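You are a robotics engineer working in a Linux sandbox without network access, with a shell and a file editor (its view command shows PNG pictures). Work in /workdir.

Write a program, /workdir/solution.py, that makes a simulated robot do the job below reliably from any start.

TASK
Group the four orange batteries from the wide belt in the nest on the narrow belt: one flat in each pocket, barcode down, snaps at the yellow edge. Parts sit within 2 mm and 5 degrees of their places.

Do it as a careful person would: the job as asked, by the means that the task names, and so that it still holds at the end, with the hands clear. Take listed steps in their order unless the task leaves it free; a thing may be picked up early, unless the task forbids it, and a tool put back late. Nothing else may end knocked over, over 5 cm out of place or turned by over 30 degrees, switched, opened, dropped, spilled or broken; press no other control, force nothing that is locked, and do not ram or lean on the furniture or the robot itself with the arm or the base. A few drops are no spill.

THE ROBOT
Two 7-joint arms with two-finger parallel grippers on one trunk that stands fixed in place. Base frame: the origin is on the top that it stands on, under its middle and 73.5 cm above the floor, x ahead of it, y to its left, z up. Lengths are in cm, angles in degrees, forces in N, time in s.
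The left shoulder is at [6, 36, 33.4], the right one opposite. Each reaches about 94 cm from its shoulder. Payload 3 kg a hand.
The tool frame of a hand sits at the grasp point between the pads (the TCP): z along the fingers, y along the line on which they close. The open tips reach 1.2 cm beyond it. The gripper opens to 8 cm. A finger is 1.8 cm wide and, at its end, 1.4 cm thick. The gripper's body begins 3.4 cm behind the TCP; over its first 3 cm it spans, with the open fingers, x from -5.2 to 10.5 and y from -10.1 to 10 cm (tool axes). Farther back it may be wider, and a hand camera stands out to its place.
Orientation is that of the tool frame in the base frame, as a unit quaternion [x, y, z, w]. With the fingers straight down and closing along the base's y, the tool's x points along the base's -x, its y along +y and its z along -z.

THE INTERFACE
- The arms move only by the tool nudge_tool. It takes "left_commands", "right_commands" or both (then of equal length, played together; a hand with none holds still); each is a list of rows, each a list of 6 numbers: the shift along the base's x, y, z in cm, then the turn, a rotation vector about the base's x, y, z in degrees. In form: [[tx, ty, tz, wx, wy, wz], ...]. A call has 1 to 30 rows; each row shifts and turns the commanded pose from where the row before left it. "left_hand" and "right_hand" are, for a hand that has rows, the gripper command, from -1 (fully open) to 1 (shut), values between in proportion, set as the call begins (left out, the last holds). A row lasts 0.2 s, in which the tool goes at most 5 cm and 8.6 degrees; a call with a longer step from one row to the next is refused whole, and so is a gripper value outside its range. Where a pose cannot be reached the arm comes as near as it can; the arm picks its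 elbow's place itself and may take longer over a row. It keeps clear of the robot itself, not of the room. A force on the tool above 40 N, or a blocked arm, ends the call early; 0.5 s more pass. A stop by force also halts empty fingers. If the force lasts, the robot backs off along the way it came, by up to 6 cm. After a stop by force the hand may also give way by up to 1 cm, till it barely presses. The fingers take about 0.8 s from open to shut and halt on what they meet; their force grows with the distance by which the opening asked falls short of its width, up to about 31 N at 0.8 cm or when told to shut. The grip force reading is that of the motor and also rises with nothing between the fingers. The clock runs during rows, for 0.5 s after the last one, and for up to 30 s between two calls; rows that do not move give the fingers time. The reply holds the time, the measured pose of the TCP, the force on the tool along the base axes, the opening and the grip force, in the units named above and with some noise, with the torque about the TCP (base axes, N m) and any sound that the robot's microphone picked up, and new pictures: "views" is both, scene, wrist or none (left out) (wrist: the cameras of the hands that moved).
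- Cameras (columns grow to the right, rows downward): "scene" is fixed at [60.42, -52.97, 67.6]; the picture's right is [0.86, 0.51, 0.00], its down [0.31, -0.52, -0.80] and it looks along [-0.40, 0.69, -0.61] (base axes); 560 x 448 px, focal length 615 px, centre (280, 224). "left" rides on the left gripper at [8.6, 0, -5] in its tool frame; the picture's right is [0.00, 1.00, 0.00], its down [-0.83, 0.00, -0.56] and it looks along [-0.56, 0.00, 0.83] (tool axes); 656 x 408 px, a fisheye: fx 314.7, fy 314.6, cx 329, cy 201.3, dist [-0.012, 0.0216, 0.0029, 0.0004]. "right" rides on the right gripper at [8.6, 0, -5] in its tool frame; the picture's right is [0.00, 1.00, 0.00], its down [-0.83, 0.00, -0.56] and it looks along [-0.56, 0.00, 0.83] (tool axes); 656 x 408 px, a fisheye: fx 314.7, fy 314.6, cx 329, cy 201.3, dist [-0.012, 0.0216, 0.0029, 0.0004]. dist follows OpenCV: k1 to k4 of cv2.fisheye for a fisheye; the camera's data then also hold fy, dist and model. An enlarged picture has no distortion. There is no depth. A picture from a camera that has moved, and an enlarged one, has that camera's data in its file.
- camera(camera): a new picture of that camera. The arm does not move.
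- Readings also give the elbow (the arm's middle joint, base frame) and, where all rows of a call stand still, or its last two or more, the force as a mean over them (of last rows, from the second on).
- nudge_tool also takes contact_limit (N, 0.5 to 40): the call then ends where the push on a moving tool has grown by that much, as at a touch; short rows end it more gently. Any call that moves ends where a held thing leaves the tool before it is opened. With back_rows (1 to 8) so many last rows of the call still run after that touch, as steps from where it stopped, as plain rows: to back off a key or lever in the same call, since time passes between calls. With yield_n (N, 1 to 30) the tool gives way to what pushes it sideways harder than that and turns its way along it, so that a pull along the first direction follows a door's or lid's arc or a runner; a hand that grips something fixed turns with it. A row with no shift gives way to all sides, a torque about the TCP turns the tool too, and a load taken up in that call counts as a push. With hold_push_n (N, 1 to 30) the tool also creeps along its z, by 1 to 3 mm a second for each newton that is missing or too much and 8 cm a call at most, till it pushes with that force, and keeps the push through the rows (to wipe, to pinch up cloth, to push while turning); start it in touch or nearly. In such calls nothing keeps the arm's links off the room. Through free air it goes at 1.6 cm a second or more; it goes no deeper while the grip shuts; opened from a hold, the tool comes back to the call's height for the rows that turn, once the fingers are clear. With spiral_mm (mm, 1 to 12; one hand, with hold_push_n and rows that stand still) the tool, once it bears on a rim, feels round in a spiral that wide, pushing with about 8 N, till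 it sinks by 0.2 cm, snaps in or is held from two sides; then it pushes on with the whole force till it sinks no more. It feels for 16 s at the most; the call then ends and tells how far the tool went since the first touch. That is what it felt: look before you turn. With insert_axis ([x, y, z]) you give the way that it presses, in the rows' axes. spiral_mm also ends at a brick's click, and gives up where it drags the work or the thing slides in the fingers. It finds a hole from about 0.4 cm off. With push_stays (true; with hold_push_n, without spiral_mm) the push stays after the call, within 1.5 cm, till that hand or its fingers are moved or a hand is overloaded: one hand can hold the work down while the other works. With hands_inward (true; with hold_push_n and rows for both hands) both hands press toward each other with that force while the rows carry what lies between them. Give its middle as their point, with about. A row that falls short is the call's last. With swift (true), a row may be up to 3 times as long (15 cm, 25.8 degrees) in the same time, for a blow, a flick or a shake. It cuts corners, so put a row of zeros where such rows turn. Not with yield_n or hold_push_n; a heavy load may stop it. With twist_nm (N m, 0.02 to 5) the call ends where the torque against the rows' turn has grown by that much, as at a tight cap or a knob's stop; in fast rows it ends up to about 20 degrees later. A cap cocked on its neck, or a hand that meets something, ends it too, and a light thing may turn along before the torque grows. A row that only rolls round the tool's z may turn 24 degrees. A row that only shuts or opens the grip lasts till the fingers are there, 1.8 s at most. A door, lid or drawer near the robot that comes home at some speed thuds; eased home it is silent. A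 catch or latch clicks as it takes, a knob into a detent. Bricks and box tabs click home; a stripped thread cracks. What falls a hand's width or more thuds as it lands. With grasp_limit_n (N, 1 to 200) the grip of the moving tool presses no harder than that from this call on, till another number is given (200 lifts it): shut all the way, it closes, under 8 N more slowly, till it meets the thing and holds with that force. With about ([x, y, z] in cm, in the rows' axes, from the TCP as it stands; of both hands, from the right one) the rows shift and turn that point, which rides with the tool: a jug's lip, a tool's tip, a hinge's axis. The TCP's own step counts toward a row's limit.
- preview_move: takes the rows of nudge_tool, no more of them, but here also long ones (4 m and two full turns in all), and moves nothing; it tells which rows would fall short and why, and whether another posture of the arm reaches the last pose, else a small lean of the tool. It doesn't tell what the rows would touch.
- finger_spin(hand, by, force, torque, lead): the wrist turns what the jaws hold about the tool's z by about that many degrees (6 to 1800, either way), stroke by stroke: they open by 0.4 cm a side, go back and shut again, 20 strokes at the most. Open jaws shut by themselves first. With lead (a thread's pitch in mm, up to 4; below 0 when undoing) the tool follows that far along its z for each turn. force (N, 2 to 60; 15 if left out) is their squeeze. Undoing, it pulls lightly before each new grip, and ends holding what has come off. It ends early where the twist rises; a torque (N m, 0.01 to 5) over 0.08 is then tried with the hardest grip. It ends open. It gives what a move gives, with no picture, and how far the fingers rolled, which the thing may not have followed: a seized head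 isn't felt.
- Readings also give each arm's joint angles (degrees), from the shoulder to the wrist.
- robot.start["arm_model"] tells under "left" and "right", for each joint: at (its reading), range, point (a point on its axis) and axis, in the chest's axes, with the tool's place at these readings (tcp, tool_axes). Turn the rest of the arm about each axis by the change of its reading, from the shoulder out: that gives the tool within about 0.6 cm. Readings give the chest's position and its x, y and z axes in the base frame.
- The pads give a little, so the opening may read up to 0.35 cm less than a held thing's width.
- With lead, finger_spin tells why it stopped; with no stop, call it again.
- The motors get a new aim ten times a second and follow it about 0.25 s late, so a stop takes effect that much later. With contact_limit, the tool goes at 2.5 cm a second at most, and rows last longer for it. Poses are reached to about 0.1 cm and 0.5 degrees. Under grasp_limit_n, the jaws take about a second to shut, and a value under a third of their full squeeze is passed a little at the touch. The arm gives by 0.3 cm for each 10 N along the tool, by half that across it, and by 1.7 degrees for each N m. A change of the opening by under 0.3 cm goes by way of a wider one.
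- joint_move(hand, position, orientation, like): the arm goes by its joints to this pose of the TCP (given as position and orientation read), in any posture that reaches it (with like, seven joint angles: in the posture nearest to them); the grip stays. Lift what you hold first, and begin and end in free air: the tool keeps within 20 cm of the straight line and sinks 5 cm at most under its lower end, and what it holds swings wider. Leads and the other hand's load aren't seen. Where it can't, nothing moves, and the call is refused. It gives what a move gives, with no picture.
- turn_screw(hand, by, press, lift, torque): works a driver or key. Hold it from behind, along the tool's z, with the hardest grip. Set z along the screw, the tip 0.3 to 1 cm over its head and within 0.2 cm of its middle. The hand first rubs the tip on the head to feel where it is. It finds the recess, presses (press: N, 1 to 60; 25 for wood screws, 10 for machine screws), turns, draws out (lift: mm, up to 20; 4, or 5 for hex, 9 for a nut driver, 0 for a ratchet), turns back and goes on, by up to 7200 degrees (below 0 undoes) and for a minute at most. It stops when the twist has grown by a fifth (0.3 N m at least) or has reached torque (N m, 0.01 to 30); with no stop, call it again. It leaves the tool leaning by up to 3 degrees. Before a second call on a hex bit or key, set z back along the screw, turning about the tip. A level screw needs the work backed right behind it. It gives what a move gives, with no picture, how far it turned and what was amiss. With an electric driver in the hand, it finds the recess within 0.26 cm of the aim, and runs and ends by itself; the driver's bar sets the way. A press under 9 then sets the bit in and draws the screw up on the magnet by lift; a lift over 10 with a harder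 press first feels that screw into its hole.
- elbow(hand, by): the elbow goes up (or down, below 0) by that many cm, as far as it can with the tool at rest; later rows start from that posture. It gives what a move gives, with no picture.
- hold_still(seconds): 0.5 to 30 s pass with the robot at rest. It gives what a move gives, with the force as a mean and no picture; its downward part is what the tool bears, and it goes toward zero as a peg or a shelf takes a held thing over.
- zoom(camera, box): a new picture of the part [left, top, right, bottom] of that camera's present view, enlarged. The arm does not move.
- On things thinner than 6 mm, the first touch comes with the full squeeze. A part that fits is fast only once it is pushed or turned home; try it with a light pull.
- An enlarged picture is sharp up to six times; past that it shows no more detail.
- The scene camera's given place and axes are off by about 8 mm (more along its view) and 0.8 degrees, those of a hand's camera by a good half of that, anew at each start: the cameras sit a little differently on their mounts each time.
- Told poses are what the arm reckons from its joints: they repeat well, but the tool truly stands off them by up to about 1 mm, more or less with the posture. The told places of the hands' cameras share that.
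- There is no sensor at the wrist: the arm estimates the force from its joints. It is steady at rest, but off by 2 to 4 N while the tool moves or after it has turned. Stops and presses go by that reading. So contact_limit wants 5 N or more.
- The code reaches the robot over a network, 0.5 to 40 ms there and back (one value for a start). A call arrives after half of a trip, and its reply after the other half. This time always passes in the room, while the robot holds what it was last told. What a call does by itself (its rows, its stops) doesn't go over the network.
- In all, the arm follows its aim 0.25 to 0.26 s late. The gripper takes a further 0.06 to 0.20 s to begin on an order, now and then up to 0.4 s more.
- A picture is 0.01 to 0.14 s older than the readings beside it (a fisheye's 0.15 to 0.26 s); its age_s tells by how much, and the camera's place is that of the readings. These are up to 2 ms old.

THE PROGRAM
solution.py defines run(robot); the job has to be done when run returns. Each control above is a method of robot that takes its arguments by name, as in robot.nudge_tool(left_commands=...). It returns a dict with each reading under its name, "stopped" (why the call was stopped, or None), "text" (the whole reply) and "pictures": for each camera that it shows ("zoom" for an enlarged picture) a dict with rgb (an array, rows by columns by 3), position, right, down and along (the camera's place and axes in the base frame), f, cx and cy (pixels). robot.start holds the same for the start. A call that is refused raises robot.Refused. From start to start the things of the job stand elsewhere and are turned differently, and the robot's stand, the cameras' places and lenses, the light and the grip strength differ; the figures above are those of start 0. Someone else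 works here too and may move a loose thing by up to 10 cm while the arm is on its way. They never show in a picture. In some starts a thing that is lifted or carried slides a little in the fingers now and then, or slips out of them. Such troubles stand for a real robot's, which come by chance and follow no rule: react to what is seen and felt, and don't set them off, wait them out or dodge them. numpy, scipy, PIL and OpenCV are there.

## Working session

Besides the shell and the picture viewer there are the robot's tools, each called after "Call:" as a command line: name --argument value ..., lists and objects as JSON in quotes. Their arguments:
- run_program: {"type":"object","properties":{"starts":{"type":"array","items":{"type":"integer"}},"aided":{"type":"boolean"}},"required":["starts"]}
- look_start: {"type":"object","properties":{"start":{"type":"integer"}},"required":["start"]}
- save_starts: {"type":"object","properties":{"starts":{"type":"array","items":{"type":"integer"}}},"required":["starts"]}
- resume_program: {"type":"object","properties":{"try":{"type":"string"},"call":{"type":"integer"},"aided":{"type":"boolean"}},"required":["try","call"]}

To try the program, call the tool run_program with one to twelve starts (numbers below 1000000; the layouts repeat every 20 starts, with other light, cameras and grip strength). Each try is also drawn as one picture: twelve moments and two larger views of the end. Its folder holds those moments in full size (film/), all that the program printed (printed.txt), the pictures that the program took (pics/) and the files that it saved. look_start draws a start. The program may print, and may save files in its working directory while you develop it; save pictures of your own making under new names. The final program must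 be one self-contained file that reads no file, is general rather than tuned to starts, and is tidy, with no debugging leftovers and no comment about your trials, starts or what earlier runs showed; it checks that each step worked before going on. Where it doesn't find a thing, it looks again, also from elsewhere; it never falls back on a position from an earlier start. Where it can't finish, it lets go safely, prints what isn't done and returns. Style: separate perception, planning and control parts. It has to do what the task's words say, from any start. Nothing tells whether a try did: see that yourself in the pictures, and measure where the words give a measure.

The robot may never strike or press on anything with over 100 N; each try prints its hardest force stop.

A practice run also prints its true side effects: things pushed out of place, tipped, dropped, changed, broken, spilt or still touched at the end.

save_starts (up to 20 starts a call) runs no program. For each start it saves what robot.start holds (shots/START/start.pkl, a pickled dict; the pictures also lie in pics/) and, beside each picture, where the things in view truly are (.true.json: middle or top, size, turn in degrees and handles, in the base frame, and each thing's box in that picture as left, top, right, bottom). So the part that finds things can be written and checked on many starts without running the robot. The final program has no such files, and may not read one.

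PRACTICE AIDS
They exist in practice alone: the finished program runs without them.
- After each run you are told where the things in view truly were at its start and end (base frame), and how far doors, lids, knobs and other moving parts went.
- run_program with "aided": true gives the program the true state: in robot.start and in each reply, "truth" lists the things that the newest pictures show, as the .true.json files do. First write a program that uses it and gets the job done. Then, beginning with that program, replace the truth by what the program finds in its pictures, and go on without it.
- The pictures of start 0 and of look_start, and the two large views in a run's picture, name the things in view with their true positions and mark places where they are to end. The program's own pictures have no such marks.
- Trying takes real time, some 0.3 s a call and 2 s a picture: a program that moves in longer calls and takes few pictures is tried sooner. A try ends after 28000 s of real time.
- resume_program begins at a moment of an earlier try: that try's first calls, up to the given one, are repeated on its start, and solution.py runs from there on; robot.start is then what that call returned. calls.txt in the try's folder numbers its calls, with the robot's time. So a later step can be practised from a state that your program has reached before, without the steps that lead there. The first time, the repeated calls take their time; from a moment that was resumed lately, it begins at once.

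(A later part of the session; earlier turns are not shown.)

View /workdir/runs/002_start1/pics/000_right.png

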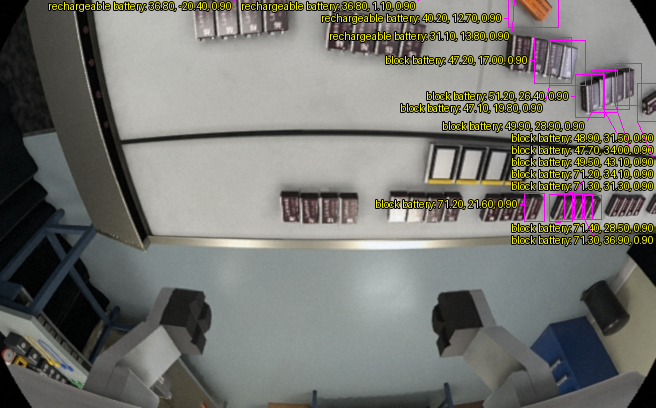

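```bash
cd /workdir; python3 -c "
import json,pickle
for i in range(20):
    d=pickle.load(open(f'shots/{i}/start.pkl','rb'))
    m=d['arm_model']
    print(i,m['left']['point'][0],m['left']['axis'][0],m['right']['point'][0],m['right']['axis'][0], m['left']['range'][6], m['right']['range'][6], d['left_joint angles'], d['right_joint angles'])
for i in [2,3]:
  for c in ['scene','left','right']:
    j=json.load(open(f'shots/{i}/pics/000_{c}.true.json'))
    for t in j['things']:
        if 'nest' in t['name']: print(c,t)
for i in range(20):
    d=pickle.load(open(f'shots/{i}/start.pkl','rb'))
    from scipy.spatial.transform import Rotation as R
    import numpy as np
    for h in ['left','right']:
        p=d['pictures'][h]; Rm=R.from_quat(d[h+'_orientation']).as_matrix()
        print(i,h,np.round(Rm.T@(p['position']-d[h+'_position']),2),np.round(Rm.T@p['along'],3),p['f'],p['cx'],p['cy'],p['dist'],d['pictures']['scene']['f'])
"
```

```text
0 [6.0, 36.0, 0.0] [0.0, 0.0, -1.0] [6.0, -36.0, 0.0] [0.0, 0.0, 1.0] [-209.0, 119.0] [-209.0, 119.0] [5.8, -18.1, 3.4, 145.4, 1.2, 52.8, 8.1] [20.3, 17.1, 4.0, 100.5, -1.3, 62.4, 24.7]
1 [6.0, 36.0, 0.0] [0.0, 0.0, -1.0] [6.0, -36.0, 0.0] [0.0, 0.0, 1.0] [-209.0, 119.0] [-209.0, 119.0] [3.8, 1.4, 2.7, 131.0, -0.1, 47.5, 6.6] [20.4, -2.5, 5.6, 122.4, 0.3, 60.1, 25.8]
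2 [6.0, 36.0, 0.0] [0.0, 0.0, -1.0] [6.0, -36.0, 0.0] [0.0, 0.0, 1.0] [-209.0, 119.0] [-209.0, 119.0] [-82.5, -23.2, -5.8, 140.0, -2.5, 63.0, -86.7] [34.0, 15.1, 5.0, 111.6, -1.6, 53.4, 39.8]
3 [6.0, 36.0, 0.0] [0.0, 0.0, -1.0] [6.0, -36.0, 0.0] [0.0, 0.0, 1.0] [-209.0, 119.0] [-209.0, 119.0] [-17.7, -21.3, -0.1, 142.8, -0.1, 58.5, -17.8] [30.2, 31.7, 2.0, 85.7, -1.2, 62.6, 32.5]
4 [6.0, 36.0, 0.0] [0.0, 0.0, -1.0] [6.0, -36.0, 0.0] [0.0, 0.0, 1.0] [-209.0, 119.0] [-209.0, 119.0] [10.1, 7.1, 4.8, 117.7, -0.7, 55.3, 15.3] [3.7, -1.0, 3.3, 131.7, 0.1, 49.3, 7.0]
5 [6.0, 36.0, 0.0] [0.0, 0.0, -1.0] [6.0, -36.0, 0.0] [0.0, 0.0, 1.0] [-209.0, 119.0] [-209.0, 119.0] [22.6, 5.1, 4.3, 119.3, -0.5, 55.7, 27.2] [-6.1, -9.6, 0.2, 136.0, 0.1, 53.7, -6.2]
6 [6.0, 36.0, 0.0] [0.0, 0.0, -1.0] [6.0, -36.0, 0.0] [0.0, 0.0, 1.0] [-209.0, 119.0] [-209.0, 119.0] [10.5, -7.3, 6.7, 135.2, 1.1, 52.1, 16.6] [4.8, 10.4, 3.0, 116.6, -0.7, 52.9, 8.1]
7 [6.0, 36.0, 0.0] [0.0, 0.0, -1.0] [6.0, -36.0, 0.0] [0.0, 0.0, 1.0] [-209.0, 119.0] [-209.0, 119.0] [1.0, 2.1, 2.0, 129.6, -0.1, 48.3, 3.0] [12.4, 10.8, 5.1, 114.4, -1.2, 54.8, 18.1]
8 [6.0, 36.0, 0.0] [0.0, 0.0, -1.0] [6.0, -36.0, 0.0] [0.0, 0.0, 1.0] [-209.0, 119.0] [-209.0, 119.0] [3.0, -12.7, 2.4, 144.6, 0.7, 48.0, 4.9] [15.8, 4.9, 4.7, 123.7, -0.5, 51.4, 20.8]
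9 [6.0, 36.0, 0.0] [0.0, 0.0, -1.0] [6.0, -36.0, 0.0] [0.0, 0.0, 1.0] [-209.0, 119.0] [-209.0, 119.0] [9.0, 12.6, 5.1, 110.9, -1.3, 56.6, 14.7] [-2.3, -11.7, 0.6, 130.1, 0.1, 61.6, -1.8]
10 [6.0, 36.0, 0.0] [0.0, 0.0, -1.0] [6.0, -36.0, 0.0] [0.0, 0.0, 1.0] [-209.0, 119.0] [-209.0, 119.0] [11.2, -9.7, 6.7, 134.1, 1.4, 55.6, 17.0] [5.5, -12.7, 6.5, 144.3, 1.9, 48.3, 10.6]
11 [6.0, 36.0, 0.0] [0.0, 0.0, -1.0] [6.0, -36.0, 0.0] [0.0, 0.0, 1.0] [-209.0, 119.0] [-209.0, 119.0] [0.5, 3.7, -0.4, 127.8, 0.0, 48.4, 0.0] [16.9, 4.6, 4.8, 118.1, -0.5, 57.3, 21.8]
12 [6.0, 36.0, 0.0] [0.0, 0.0, -1.0] [6.0, -36.0, 0.0] [0.0, 0.0, 1.0] [-209.0, 119.0] [-209.0, 119.0] [-1.4, -28.1, 0.9, 148.0, 0.5, 60.1, -0.9] [22.0, 19.9, 6.1, 103.6, -2.5, 56.7, 29.1]
13 [6.0, 36.0, 0.0] [0.0, 0.0, -1.0] [6.0, -36.0, 0.0] [0.0, 0.0, 1.0] [-209.0, 119.0] [-209.0, 119.0] [-19.2, -25.8, 0.1, 142.4, 0.0, 63.4, -19.1] [31.2, 11.5, 5.3, 115.6, -1.3, 52.9, 37.1]
14 [6.0, 36.0, 0.0] [0.0, 0.0, -1.0] [6.0, -36.0, 0.0] [0.0, 0.0, 1.0] [-209.0, 119.0] [-209.0, 119.0] [20.6, 2.4, 6.2, 122.2, -0.3, 55.3, 27.0] [-2.5, -12.8, 0.2, 134.5, 0.0, 58.3, -2.4]
15 [6.0, 36.0, 0.0] [0.0, 0.0, -1.0] [6.0, -36.0, 0.0] [0.0, 0.0, 1.0] [-209.0, 119.0] [-209.0, 119.0] [-1.5, -2.6, -0.4, 134.5, 0.1, 48.3, -1.8] [22.4, 2.7, 4.7, 121.6, -0.3, 55.7, 27.3]
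16 [6.0, 36.0, 0.0] [0.0, 0.0, -1.0] [6.0, -36.0, 0.0] [0.0, 0.0, 1.0] [-209.0, 119.0] [-209.0, 119.0] [-15.4, -35.0, 0.2, 156.0, 0.1, 59.0, -15.3] [27.1, 16.0, 5.2, 97.9, -1.6, 66.2, 32.7]
17 [6.0, 36.0, 0.0] [0.0, 0.0, -1.0] [6.0, -36.0, 0.0] [0.0, 0.0, 1.0] [-209.0, 119.0] [-209.0, 119.0] [4.8, -9.0, 2.0, 134.7, 0.4, 54.3, 6.4] [17.4, 2.6, 4.9, 120.3, -0.4, 57.0, 22.5]
18 [6.0, 36.0, 0.0] [0.0, 0.0, -1.0] [6.0, -36.0, 0.0] [0.0, 0.0, 1.0] [-209.0, 119.0] [-209.0, 119.0] [2.4, -2.7, 1.1, 120.7, 0.0, 62.0, 3.3] [11.4, 8.2, 5.6, 112.5, -0.9, 59.3, 17.5]
19 [6.0, 36.0, 0.0] [0.0, 0.0, -1.0] [6.0, -36.0, 0.0] [0.0, 0.0, 1.0] [-209.0, 119.0] [-209.0, 119.0] [24.3, 6.2, 6.8, 113.2, -0.8, 60.7, 31.6] [-2.5, -20.1, 0.7, 146.6, 0.3, 53.5, -2.2]
scene {'name': 'grouping nest', 'centre': [53.8, 9.5, 0.9], 'size': [17.2, 6.0, 1.8], 'yaw': 90.0, 'tilt': 0, 'foot_top_z': [0.0, 1.8], 'box': [63, 304, 129, 359]}
left {'name': 'grouping nest', 'centre': [53.8, 9.5, 0.9], 'size': [17.2, 6.0, 1.8], 'yaw': 90.0, 'tilt': 0, 'foot_top_z': [0.0, 1.8], 'box': [47, 280, 101, 308]}
right {'name': 'grouping nest', 'centre': [53.8, 9.5, 0.9], 'size': [17.2, 6.0, 1.8], 'yaw': 90.0, 'tilt': 0, 'foot_top_z': [0.0, 1.8], 'box': [314, 80, 493, 147]}
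scene {'name': 'grouping nest', 'centre': [58.8, 9.5, 0.9], 'size': [17.2, 6.0, 1.8], 'yaw': 90.0, 'tilt': 0, 'foot_top_z': [0.0, 1.8], 'box': [92, 340, 200, 429]}
left {'name': 'grouping nest', 'centre': [58.8, 9.5, 0.9], 'size': [17.2, 6.0, 1.8], 'yaw': 90.0, 'tilt': 0, 'foot_top_z': [0.0, 1.8], 'box': [54, 162, 140, 198]}
right {'name': 'grouping nest', 'centre': [58.8, 9.5, 0.9], 'size': [17.2, 6.0, 1.8], 'yaw': 90.0, 'tilt': 0, 'foot_top_z': [0.0, 1.8], 'box': [329, -2, 522, 81]}
0 left [ 8.68  0.05 -5.1 ] [-0.562  0.001  0.827] 314.7 329.0 201.3 [-0.012   0.0216  0.0029  0.0004] 615.4
0 right [ 8.61  0.05 -5.08] [-0.561 -0.     0.828] 314.7 329.0 201.3 [-0.012   0.0216  0.0029  0.0004] 615.4
1 left [ 8.58 -0.07 -5.11] [-0.561 -0.002  0.828] 314.7 329.0 201.3 [-0.012   0.0216  0.0029  0.0004] 556.5
1 right [ 8.61 -0.   -5.06] [-0.562 -0.002  0.827] 314.7 329.0 201.3 [-0.012   0.0216  0.0029  0.0004] 556.5
2 left [ 8.57 -0.02 -5.08] [-0.562  0.002  0.828] 314.7 329.0 201.3 [-0.012   0.0216  0.0029  0.0004] 456.4
2 right [ 8.6   0.   -5.07] [-0.56   0.     0.828] 314.7 329.0 201.3 [-0.012   0.0216  0.0029  0.0004] 456.4
3 left [ 8.6   0.05 -5.06] [-0.562  0.002  0.827] 314.7 329.0 201.3 [-0.012   0.0216  0.0029  0.0004] 582.5
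3 right [ 8.58  0.02 -5.08] [-0.563  0.001  0.827] 314.7 329.0 201.3 [-0.012   0.0216  0.0029  0.0004] 582.5
4 left [ 8.62 -0.08 -5.09] [-0.561  0.     0.828] 314.7 329.0 201.3 [-0.012   0.0216  0.0029  0.0004] 529.9
4 right [ 8.64 -0.01 -5.09] [-0.562 -0.001  0.827] 314.7 329.0 201.3 [-0.012   0.0216  0.0029  0.0004] 529.9
5 left [ 8.6  -0.04 -5.1 ] [-0.561 -0.     0.828] 314.7 329.0 201.3 [-0.012   0.0216  0.0029  0.0004] 542.4
5 right [ 8.63 -0.04 -5.06] [-0.562 -0.     0.827] 314.7 329.0 201.3 [-0.012   0.0216  0.0029  0.0004] 542.4
6 left [ 8.59 -0.07 -5.09] [-0.562  0.     0.827] 314.7 329.0 201.3 [-0.012   0.0216  0.0029  0.0004] 581.0
6 right [ 8.61 -0.05 -5.09] [-0.561  0.     0.828] 314.7 329.0 201.3 [-0.012   0.0216  0.0029  0.0004] 581.0
7 left [ 8.54  0.06 -5.12] [-0.562  0.001  0.827] 314.7 329.0 201.3 [-0.012   0.0216  0.0029  0.0004] 578.8
7 right [ 8.6   0.01 -5.09] [-0.562  0.001  0.827] 314.7 329.0 201.3 [-0.012   0.0216  0.0029  0.0004] 578.8
8 left [ 8.68  0.06 -5.1 ] [-0.562 -0.     0.827] 314.7 329.0 201.3 [-0.012   0.0216  0.0029  0.0004] 508.2
8 right [ 8.61  0.01 -5.04] [-0.563 -0.001  0.826] 314.7 329.0 201.3 [-0.012   0.0216  0.0029  0.0004] 508.2
9 left [ 8.61 -0.05 -5.1 ] [-0.561  0.     0.828] 314.7 329.0 201.3 [-0.012   0.0216  0.0029  0.0004] 482.5
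9 right [ 8.63 -0.03 -5.09] [-0.562 -0.     0.827] 314.7 329.0 201.3 [-0.012   0.0216  0.0029  0.0004] 482.5
10 left [ 8.65 -0.05 -5.09] [-0.563  0.     0.826] 314.7 329.0 201.3 [-0.012   0.0216  0.0029  0.0004] 537.1
10 right [ 8.64  0.01 -5.09] [-0.563 -0.001  0.826] 314.7 329.0 201.3 [-0.012   0.0216  0.0029  0.0004] 537.1
11 left [ 8.61  0.07 -5.09] [-0.564  0.     0.826] 314.7 329.0 201.3 [-0.012   0.0216  0.0029  0.0004] 476.2
11 right [ 8.59  0.03 -5.08] [-0.564  0.     0.826] 314.7 329.0 201.3 [-0.012   0.0216  0.0029  0.0004] 476.2
12 left [ 8.57 -0.04 -5.08] [-0.562  0.001  0.827] 314.7 329.0 201.3 [-0.012   0.0216  0.0029  0.0004] 615.4
12 right [ 8.63 -0.02 -5.09] [-0.562  0.001  0.827] 314.7 329.0 201.3 [-0.012   0.0216  0.0029  0.0004] 615.4
13 left [ 8.63 -0.09 -5.08] [-0.562  0.001  0.827] 314.7 329.0 201.3 [-0.012   0.0216  0.0029  0.0004] 615.4
13 right [ 8.66  0.01 -5.08] [-0.563  0.     0.827] 314.7 329.0 201.3 [-0.012   0.0216  0.0029  0.0004] 615.4
14 left [ 8.56 -0.04 -5.08] [-0.563  0.001  0.826] 314.7 329.0 201.3 [-0.012   0.0216  0.0029  0.0004] 615.4
14 right [ 8.63 -0.07 -5.08] [-0.562  0.002  0.827] 314.7 329.0 201.3 [-0.012   0.0216  0.0029  0.0004] 615.4
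15 left [ 8.55  0.03 -5.1 ] [-0.563  0.     0.826] 314.7 329.0 201.3 [-0.012   0.0216  0.0029  0.0004] 508.5
15 right [ 8.61 -0.01 -5.07] [-0.563 -0.001  0.826] 314.7 329.0 201.3 [-0.012   0.0216  0.0029  0.0004] 508.5
16 left [ 8.72  0.03 -5.09] [-0.563  0.     0.827] 314.7 329.0 201.3 [-0.012   0.0216  0.0029  0.0004] 545.1
16 right [ 8.64  0.05 -5.06] [-0.562  0.001  0.827] 314.7 329.0 201.3 [-0.012   0.0216  0.0029  0.0004] 545.1
17 left [ 8.59  0.08 -5.1 ] [-0.561 -0.001  0.828] 314.7 329.0 201.3 [-0.012   0.0216  0.0029  0.0004] 499.1
17 right [ 8.58 -0.   -5.07] [-0.561  0.     0.828] 314.7 329.0 201.3 [-0.012   0.0216  0.0029  0.0004] 499.1
18 left [ 8.61  0.08 -5.09] [-0.562 -0.     0.827] 314.7 329.0 201.3 [-0.012   0.0216  0.0029  0.0004] 598.4
18 right [ 8.58  0.02 -5.08] [-0.562 -0.     0.827] 314.7 329.0 201.3 [-0.012   0.0216  0.0029  0.0004] 598.4
19 left [ 8.53  0.02 -5.11] [-0.562 -0.     0.827] 314.7 329.0 201.3 [-0.012   0.0216  0.0029  0.0004] 498.4
19 right [ 8.58 -0.03 -5.1 ] [-0.563 -0.     0.827] 314.7 329.0 201.3 [-0.012   0.0216  0.0029  0.0004] 498.4
```

```bash
mkdir -p /workdir/dev; cd /workdir; cat > dev/base.py <<'EOF'
import numpy as np, pickle, cv2
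from scipy.spatial.transform import Rotation as Rot
DOWN = np.diag([-1.,1.,-1.])
def tool(yaw=0, pitch=0, roll=0):
    return (Rot.from_euler('z',yaw,degrees=True)*Rot.from_euler('x',roll,degrees=True)*Rot.from_euler('y',pitch,degrees=True)).as_matrix()@DOWN
class A:
    def __init__(s, robot):
        s.r=robot; s.last=robot.start; s.log=[]
    def pose(s,h):
        return np.array(s.last[h+'_position']), Rot.from_quat(s.last[h+'_orientation']).as_matrix()
    def go(s,h,p,R,step=4,**kw):
        p0,R0=s.pose(h)
        d=np.array(p,float)-p0; w=Rot.from_matrix(R@R0.T).as_rotvec(degrees=True)
        n=int(max(1,np.ceil(np.linalg.norm(d)/step),np.ceil(np.linalg.norm(w)/8)))
        row=[*map(float,d/n),*map(float,w/n)]
        while n>0:
            k=min(n,30); n-=k
            s.last=s.r.nudge_tool(**{h+'_commands':[row]*k},**kw)
            if s.last['stopped']: break
        p1,R1=s.pose(h)
        print('go',h,np.round(p,2),'err',np.round(p1-p,2),np.round(Rot.from_matrix(R1@R.T).as_rotvec(degrees=True),2),s.last['stopped'],s.last[h+'_contact_force'],s.last[h+'_width'],s.last[h+'_joint angles'])
        return s.last
    def cam(s,c,tag=''):
        r=s.r.camera(camera=c); s.log.append((tag,c,r['pictures'][c],{k:v for k,v in s.last.items() if k!='pictures'},r.get('truth'))); return r['pictures'][c]
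    def zoom(s,c,box,tag=''):
        r=s.r.zoom(camera=c,box=[int(b) for b in box]); p=r['pictures']['zoom']
        print('zoom',box,{k:(v if k!='rgb' else v.shape) for k,v in p.items()}, [k for k in r], r['text'])
        s.log.append((tag,c,p,{k:v for k,v in s.last.items() if k!='pictures'},r.get('truth'))); return p
    def save(s): pickle.dump(s.log,open('log.pkl','wb'))
CAMP=np.array([8.6,0,-5.08]); CAMA=np.array([-.562,0,.827])
def view(target,dist,R):
    return np.array(target)-R@CAMA*dist-R@CAMP
EOF
cat dev/base.py > solution.py; cat >> solution.py <<'EOF'
def run(robot):
    a=A(robot)
    print(robot.start['truth'])
    nest=np.array([53.8,-0.5,0.5])
    R=tool(0,34)
    a.go('right',view(nest,24,R),R); a.cam('right')
    print(a.log[-1][4])
    a.zoom('right',[194,117,464,285])
    a.zoom('right',[274,167,384,235])
    R=tool(0,0)
    a.go('right',view(nest,18,R),R); a.cam('right')
    a.zoom('right',[154,92,504,310])
    a.zoom('right',[329,140,504,260])
    R=tool(90,-15)
    a.go('right',view(nest,22,R),R); a.cam('right')
    a.zoom('right',[229,100,429,300])
    a.zoom('right',[269,100,389,200])
    b=np.array([28.6,4.2,1.7])
    R=tool(0,34)
    a.go('right',view(b,22,R),R); a.cam('right')
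    a.zoom('right',[274,151,384,251])
    R=tool(0,0)
    a.go('right',view(b,18,R),R); a.cam('right')
    a.zoom('right',[264,151,394,251])
    a.zoom('right',[329,101,529,251])
    a.cam('scene')
    a.zoom('scene',[250,260,340,340])
    a.save()
EOF
```

```text
(no output)
```

Call:
run_program --starts '[0]' --aided true

```text
start 0: the program ran to its end; ended at 11 s after 21 calls; force stops 0; side effects: none; picture: runs/003_start0/film.png
truly, at the start (base frame, cm): rechargeable battery middle [28.6, 4.2, 0.9], turned -166.0 degrees; rechargeable battery middle [20.5, 14.2, 0.9], turned -152.0 degrees; rechargeable battery middle [26.0, -4.2, 0.9], turned -147.0 degrees; rechargeable battery middle [26.9, 11.3, 0.9], turned -24.0 degrees; block battery middle [39.5, 33.1, 0.9], turned 35.0 degrees; block battery middle [61.3, -9.6, 0.9], turned 90.0 degrees; block battery middle [61.1, -12.4, 0.9], turned 90.0 degrees; block battery middle [61.3, -6.8, 0.9], turned 91.0 degrees; block battery middle [61.2, -4.0, 0.9], turned 90.0 degrees; block battery middle [37.7, 24.0, 0.9], turned 114.0 degrees; block battery middle [38.9, 21.5, 0.9], turned 115.0 degrees; block battery middle [39.9, 18.8, 0.9], turned 113.0 degrees; block battery middle [61.5, -19.6, 0.9], turned 90.0 degrees; block battery middle [61.3, 26.9, 0.9], turned 90.0 degrees; block battery middle [40.0, 40.4, 0.9], turned 72.0 degrees; block battery middle [61.0, 34.3, 0.9], turned 91.0 degrees
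truly, at the end (base frame, cm): rechargeable battery middle [28.6, 4.2, 0.9], turned -166.0 degrees; rechargeable battery middle [20.5, 14.2, 0.9], turned -152.0 degrees; rechargeable battery middle [26.0, -4.2, 0.9], turned -147.0 degrees; rechargeable battery middle [26.9, 11.3, 0.9], turned -24.0 degrees; block battery middle [37.2, 4.2, 0.9], turned 93.0 degrees; block battery middle [37.2, 7.0, 0.9], turned 93.0 degrees; block battery middle [37.4, 1.4, 0.9], turned 94.0 degrees; block battery middle [37.1, 9.8, 0.9], turned 93.0 degrees; block battery middle [41.2, 16.4, 0.9], turned 114.0 degrees; block battery middle [39.9, 18.8, 0.9], turned 113.0 degrees; block battery middle [37.9, -13.0, 0.9], turned 84.0 degrees; block battery middle [38.9, 21.5, 0.9], turned 115.0 degrees; block battery middle [37.7, 24.0, 0.9], turned 114.0 degrees; block battery middle [37.5, -15.8, 0.9], turned 84.0 degrees; block battery middle [37.3, -18.6, 0.9], turned 85.0 degrees; grouping nest middle [53.8, -0.5, 0.9], turned 90.0 degrees
3)} ['stopped', 'text', '3.05 times; it has an f, cx and cy of its own', 'truth', 'pictures'] 3.05 times; it has an f, cx and cy of its own
zoom [269, 100, 389, 200] {'position': array([ 53.82, -17.14,  14.95]), 'right': array([-1.0e+00,  6.0e-04,  3.9e-03]), 'down': array([0.0034, 0.6577, 0.7532]), 'along': array([-0.0021,  0.7532, -0.6577]), 'f': 1638.8, 'cx': 327.8, 'cy': 608.3, 'age_s': 0.213, 'rgb': (656, 656, 3)} ['stopped', 'text', '5.21 times; it has an f, cx and cy of its own', 'truth', 'pictures'] 5.21 times; it has an f, cx and cy of its own
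go right [32.81  4.2  14.68] err [ 0.12 -0.02 -0.05] [-0.4  -0.17 -0.12] None [0.9, -1.3, 0.5] 8.01 [21.0, 20.2, 27.9, 123.9, 17.5, 62.5, 38.0]
zoom [274, 151, 384, 251] {'position': array([28.61,  4.3 , 23.67]), 'right': array([ 0.0032,  1.    , -0.0073]), 'down': array([ 1.    , -0.0031,  0.005 ]), 'along': array([ 0.0051, -0.0073, -1.    ]), 'f': 1840.0, 'cx': 327.8, 'cy': 329.9, 'age_s': 0.217, 'rgb': (656, 656, 3)} ['stopped', 'text', '5.85 times; it has an f, cx and cy of its own', 'truth', 'pictures'] 5.85 times; it has an f, cx and cy of its own
go right [27.08  4.2  11.51] err [-0.01 -0.04  0.1 ] [0.23 0.23 0.34] None [0.2, -3.1, -0.6] 8.01 [36.4, 9.1, 24.6, 146.4, -8.1, 25.5, 67.7]
zoom [264, 151, 394, 251] {'position': array([18.48,  4.12, 16.76]), 'right': array([-0.0048,  1.    ,  0.0033]), 'down': array([0.8302, 0.0022, 0.5573]), 'along': array([ 0.5573,  0.0055, -0.8302]), 'f': 1552.1, 'cx': 327.8, 'cy': 329.2, 'age_s': 0.22, 'rgb': (656, 656, 3)} ['stopped', 'text', '4.93 times; it has an f, cx and cy of its own', 'truth', 'pictures'] 4.93 times; it has an f, cx and cy of its own
zoom [329, 101, 529, 251] {'position': array([18.48,  4.12, 16.76]), 'right': array([-0.0051,  1.    ,  0.0033]), 'down': array([0.8304, 0.0024, 0.5571]), 'along': array([ 0.5571,  0.0056, -0.8304]), 'f': 852.2, 'cx': -0.2, 'cy': 413.3, 'age_s': 0.217, 'rgb': (656, 656, 3)} ['stopped', 'text', '2.71 times; it has an f, cx and cy of its own', 'truth', 'pictures'] 2.71 times; it has an f, cx and cy of its own
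zoom [250, 260, 340, 340] {'position': array([ 60.42, -52.97,  67.6 ]), 'right': array([0.8609, 0.5087, 0.    ]), 'down': array([ 0.3081, -0.5214, -0.7957]), 'along': array([-0.4048,  0.6851, -0.6056]), 'f': 3446.4, 'cx': 196.0, 'cy': -201.6, 'age_s': 0.095, 'rgb': (448, 560, 3)} ['stopped', 'text', '5.60 times; it has an f, cx and cy of its own', 'truth', 'pictures'] 5.60 times; it has an f, cx and cy of its own
```

```bash
cd /workdir/runs/003_start0; ls . pics film; cat calls.txt | cut -c1-200; grep -v '^\[{' printed.txt | cut -c1-420 | head -12; python3 -c "
import pickle,cv2,numpy as np
L=pickle.load(open('log.pkl','rb'))
ims=[]
for l in L:
    im=l[2]['rgb'][...,::-1]; o=np.zeros((656,656,3),np.uint8); o[:im.shape[0],:im.shape[1]]=im; ims.append(o)
print(len(ims))
ims+=[ims[0]*0]*3
for g in range(3):
    cv2.imwrite(f'/workdir/pics/e{g}.png',np.vstack([np.hstack(ims[g*6+r*3:g*6+r*3+3]) for r in range(2)]))
print([t for t in L[0][4] if 'nest' in t['name']] if isinstance(L[0][4],list) else L[0][4])
"
```

```text
.:
calls.txt
film
film.png
log.pkl
pics
printed.txt
solution.py

film:
00_0s.png
01_0s.png
02_6s.png
03_6s.png
04_6s.png
05_6s.png
06_11s.png
07_11s.png
08_11s.png
09_11s.png
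10_11s.png
11_11s.png

pics:
000_left.json
000_left.png
000_right.json
000_right.png
000_scene.json
000_scene.png
002_right.json
002_right.png
003_zoom.json
003_zoom.png
004_zoom.json
004_zoom.png
006_right.json
006_right.png
007_zoom.json
007_zoom.png
008_zoom.json
008_zoom.png
011_right.json
011_right.png
012_zoom.json
012_zoom.png
013_zoom.json
013_zoom.png
015_right.json
015_right.png
016_zoom.json
016_zoom.png
018_right.json
018_right.png
019_zoom.json
019_zoom.png
020_zoom.json
020_zoom.png
021_scene.json
021_scene.png
022_zoom.json
022_zoom.png
1 1.5 s nudge_tool
2 1.6 s camera
3 1.6 s zoom
4 1.6 s zoom
5 3.1 s nudge_tool
6 3.1 s camera
7 3.2 s zoom
8 3.2 s zoom
9 6.1 s nudge_tool
10 6.1 s camera
11 6.2 s zoom
12 6.2 s zoom
13 9.3 s nudge_tool
14 9.3 s camera
15 9.3 s zoom
16 10.9 s nudge_tool
17 10.9 s camera
18 10.9 s zoom
19 10.9 s zoom
20 11.0 s camera
21 11.0 s zoom
go right [58.01 -0.5  15.48] err [-0.05  0.01  0.02] [-0.14  0.08 -0.08] None [0.4, -1.6, -0.2] 8.01 [22.4, 45.3, 9.6, 76.5, 9.9, 88.5, 28.2]
zoom [194, 117, 464, 285] {'position': array([53.7 , -0.41, 24.57]), 'right': array([ 0.0011,  1.    , -0.0022]), 'down': array([ 1.    , -0.0011,  0.    ]), 'along': array([ 0.    , -0.0022, -1.    ]), 'f': 697.2, 'cx': 327.8, 'cy': 328.6, 'age_s': 0.223, 'rgb': (656, 656, 3)} ['stopped', 'text', '2.22 times; it has an f, cx and cy of its own', 'truth', 'pictures'] 2.22 times; it has an f, cx and cy of its own
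zoom [274, 167, 384, 235] {'position': array([53.7 , -0.42, 24.56]), 'right': array([ 0.001 ,  1.    , -0.0022]), 'down': array([ 1.e+00, -1.e-03, -1.e-04]), 'along': array([-1.0e-04, -2.2e-03, -1.0e+00]), 'f': 1849.2, 'cx': 327.8, 'cy': 329.9, 'age_s': 0.243, 'rgb': (656, 656, 3)} ['stopped', 'text', '5.88 times; it has an f, cx and cy of its own', 'truth', 'pictures'] 5.88 times; it has an f, cx and cy of its own
go right [52.28 -0.5  10.31] err [0.01 0.08 0.  ] [ 0.11 -0.34  0.11] None [0.0, -1.8, 1.3] 8.01 [33.3, 25.9, 4.1, 120.2, -3.4, 33.7, 39.8]
zoom [154, 92, 504, 310] {'position': array([43.68, -0.44, 15.36]), 'right': array([-0.0019,  1.    ,  0.0013]), 'down': array([8.253e-01, 8.000e-04, 5.646e-01]), 'along': array([ 0.5646,  0.0022, -0.8253]), 'f': 502.2, 'cx': 327.8, 'cy': 328.4, 'age_s': 0.213, 'rgb': (656, 656, 3)} ['stopped', 'text', '1.60 times; it has an f, cx and cy of its own', 'truth', 'pictures'] 1.60 times; it has an f, cx and cy of its own
zoom [329, 140, 504, 260] {'position': array([43.68, -0.43, 15.37]), 'right': array([-0.0021,  1.    ,  0.0013]), 'down': array([0.8254, 0.001 , 0.5646]), 'along': array([ 0.5646,  0.0023, -0.8254]), 'f': 1038.4, 'cx': -0.2, 'cy': 333.0, 'age_s': 0.233, 'rgb': (656, 656, 3)} ['stopped', 'text', '3.30 times; it has an f, cx and cy of its own', 'truth', 'pictures'] 3.30 times; it has an f, cx and cy of its own
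go right [53.8  -7.53 12.19] err [ 0.   -0.01  0.01] [-0.29  0.08  0.01] None [-3.8, -2.8, -1.8] 8.01 [-7.9, 23.3, 35.7, 131.0, -0.2, 23.5, -65.0]
zoom [229, 100, 429, 300] {'position': array([ 53.83, -17.14,  14.95]), 'right': array([-1.0e+00,  1.0e-04,  3.8e-03]), 'down': array([0.0029, 0.6577, 0.7533]), 'along': array([-0.0024,  0.7533, -0.6577]), 'f': 959.7, 'cx': 327.8, 'cy': 332.6, 'age_s': 0.226, 'rgb': (656, 656, 3)} ['stopped', 'text', '3.05 times; it has an f, cx and cy of its own', 'truth', 'pictures'] 3.05 times; it has an f, cx and cy of its own
zoom [269, 100, 389, 200] {'position': array([ 53.82, -17.14,  14.95]), 'right': array([-1.0e+00,  6.0e-04,  3.9e-03]), 'down': array([0.0034, 0.6577, 0.7532]), 'along': array([-0.0021,  0.7532, -0.6577]), 'f': 1638.8, 'cx': 327.8, 'cy': 608.3, 'age_s': 0.213, 'rgb': (656, 656, 3)} ['stopped', 'text', '5.21 times; it has an f, cx and cy of its own', 'truth', 'pictures'] 5.21 times; it has an f, cx and cy of its own
go right [32.81  4.2  14.68] err [ 0.12 -0.02 -0.05] [-0.4  -0.17 -0.12] None [0.9, -1.3, 0.5] 8.01 [21.0, 20.2, 27.9, 123.9, 17.5, 62.5, 38.0]
zoom [274, 151, 384, 251] {'position': array([28.61,  4.3 , 23.67]), 'right': array([ 0.0032,  1.    , -0.0073]), 'down': array([ 1.    , -0.0031,  0.005 ]), 'along': array([ 0.0051, -0.0073, -1.    ]), 'f': 1840.0, 'cx': 327.8, 'cy': 329.9, 'age_s': 0.217, 'rgb': (656, 656, 3)} ['stopped', 'text', '5.85 times; it has an f, cx and cy of its own', 'truth', 'pictures'] 5.85 times; it has an f, cx and cy of its own
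go right [27.08  4.2  11.51] err [-0.01 -0.04  0.1 ] [0.23 0.23 0.34] None [0.2, -3.1, -0.6] 8.01 [36.4, 9.1, 24.6, 146.4, -8.1, 25.5, 67.7]
16
[{'name': 'grouping nest', 'centre': [53.8, -0.5, 0.9], 'size': [17.2, 6.0, 1.8], 'yaw': 90.0, 'tilt': 0, 'foot_top_z': [0.0, 1.8]}]
```

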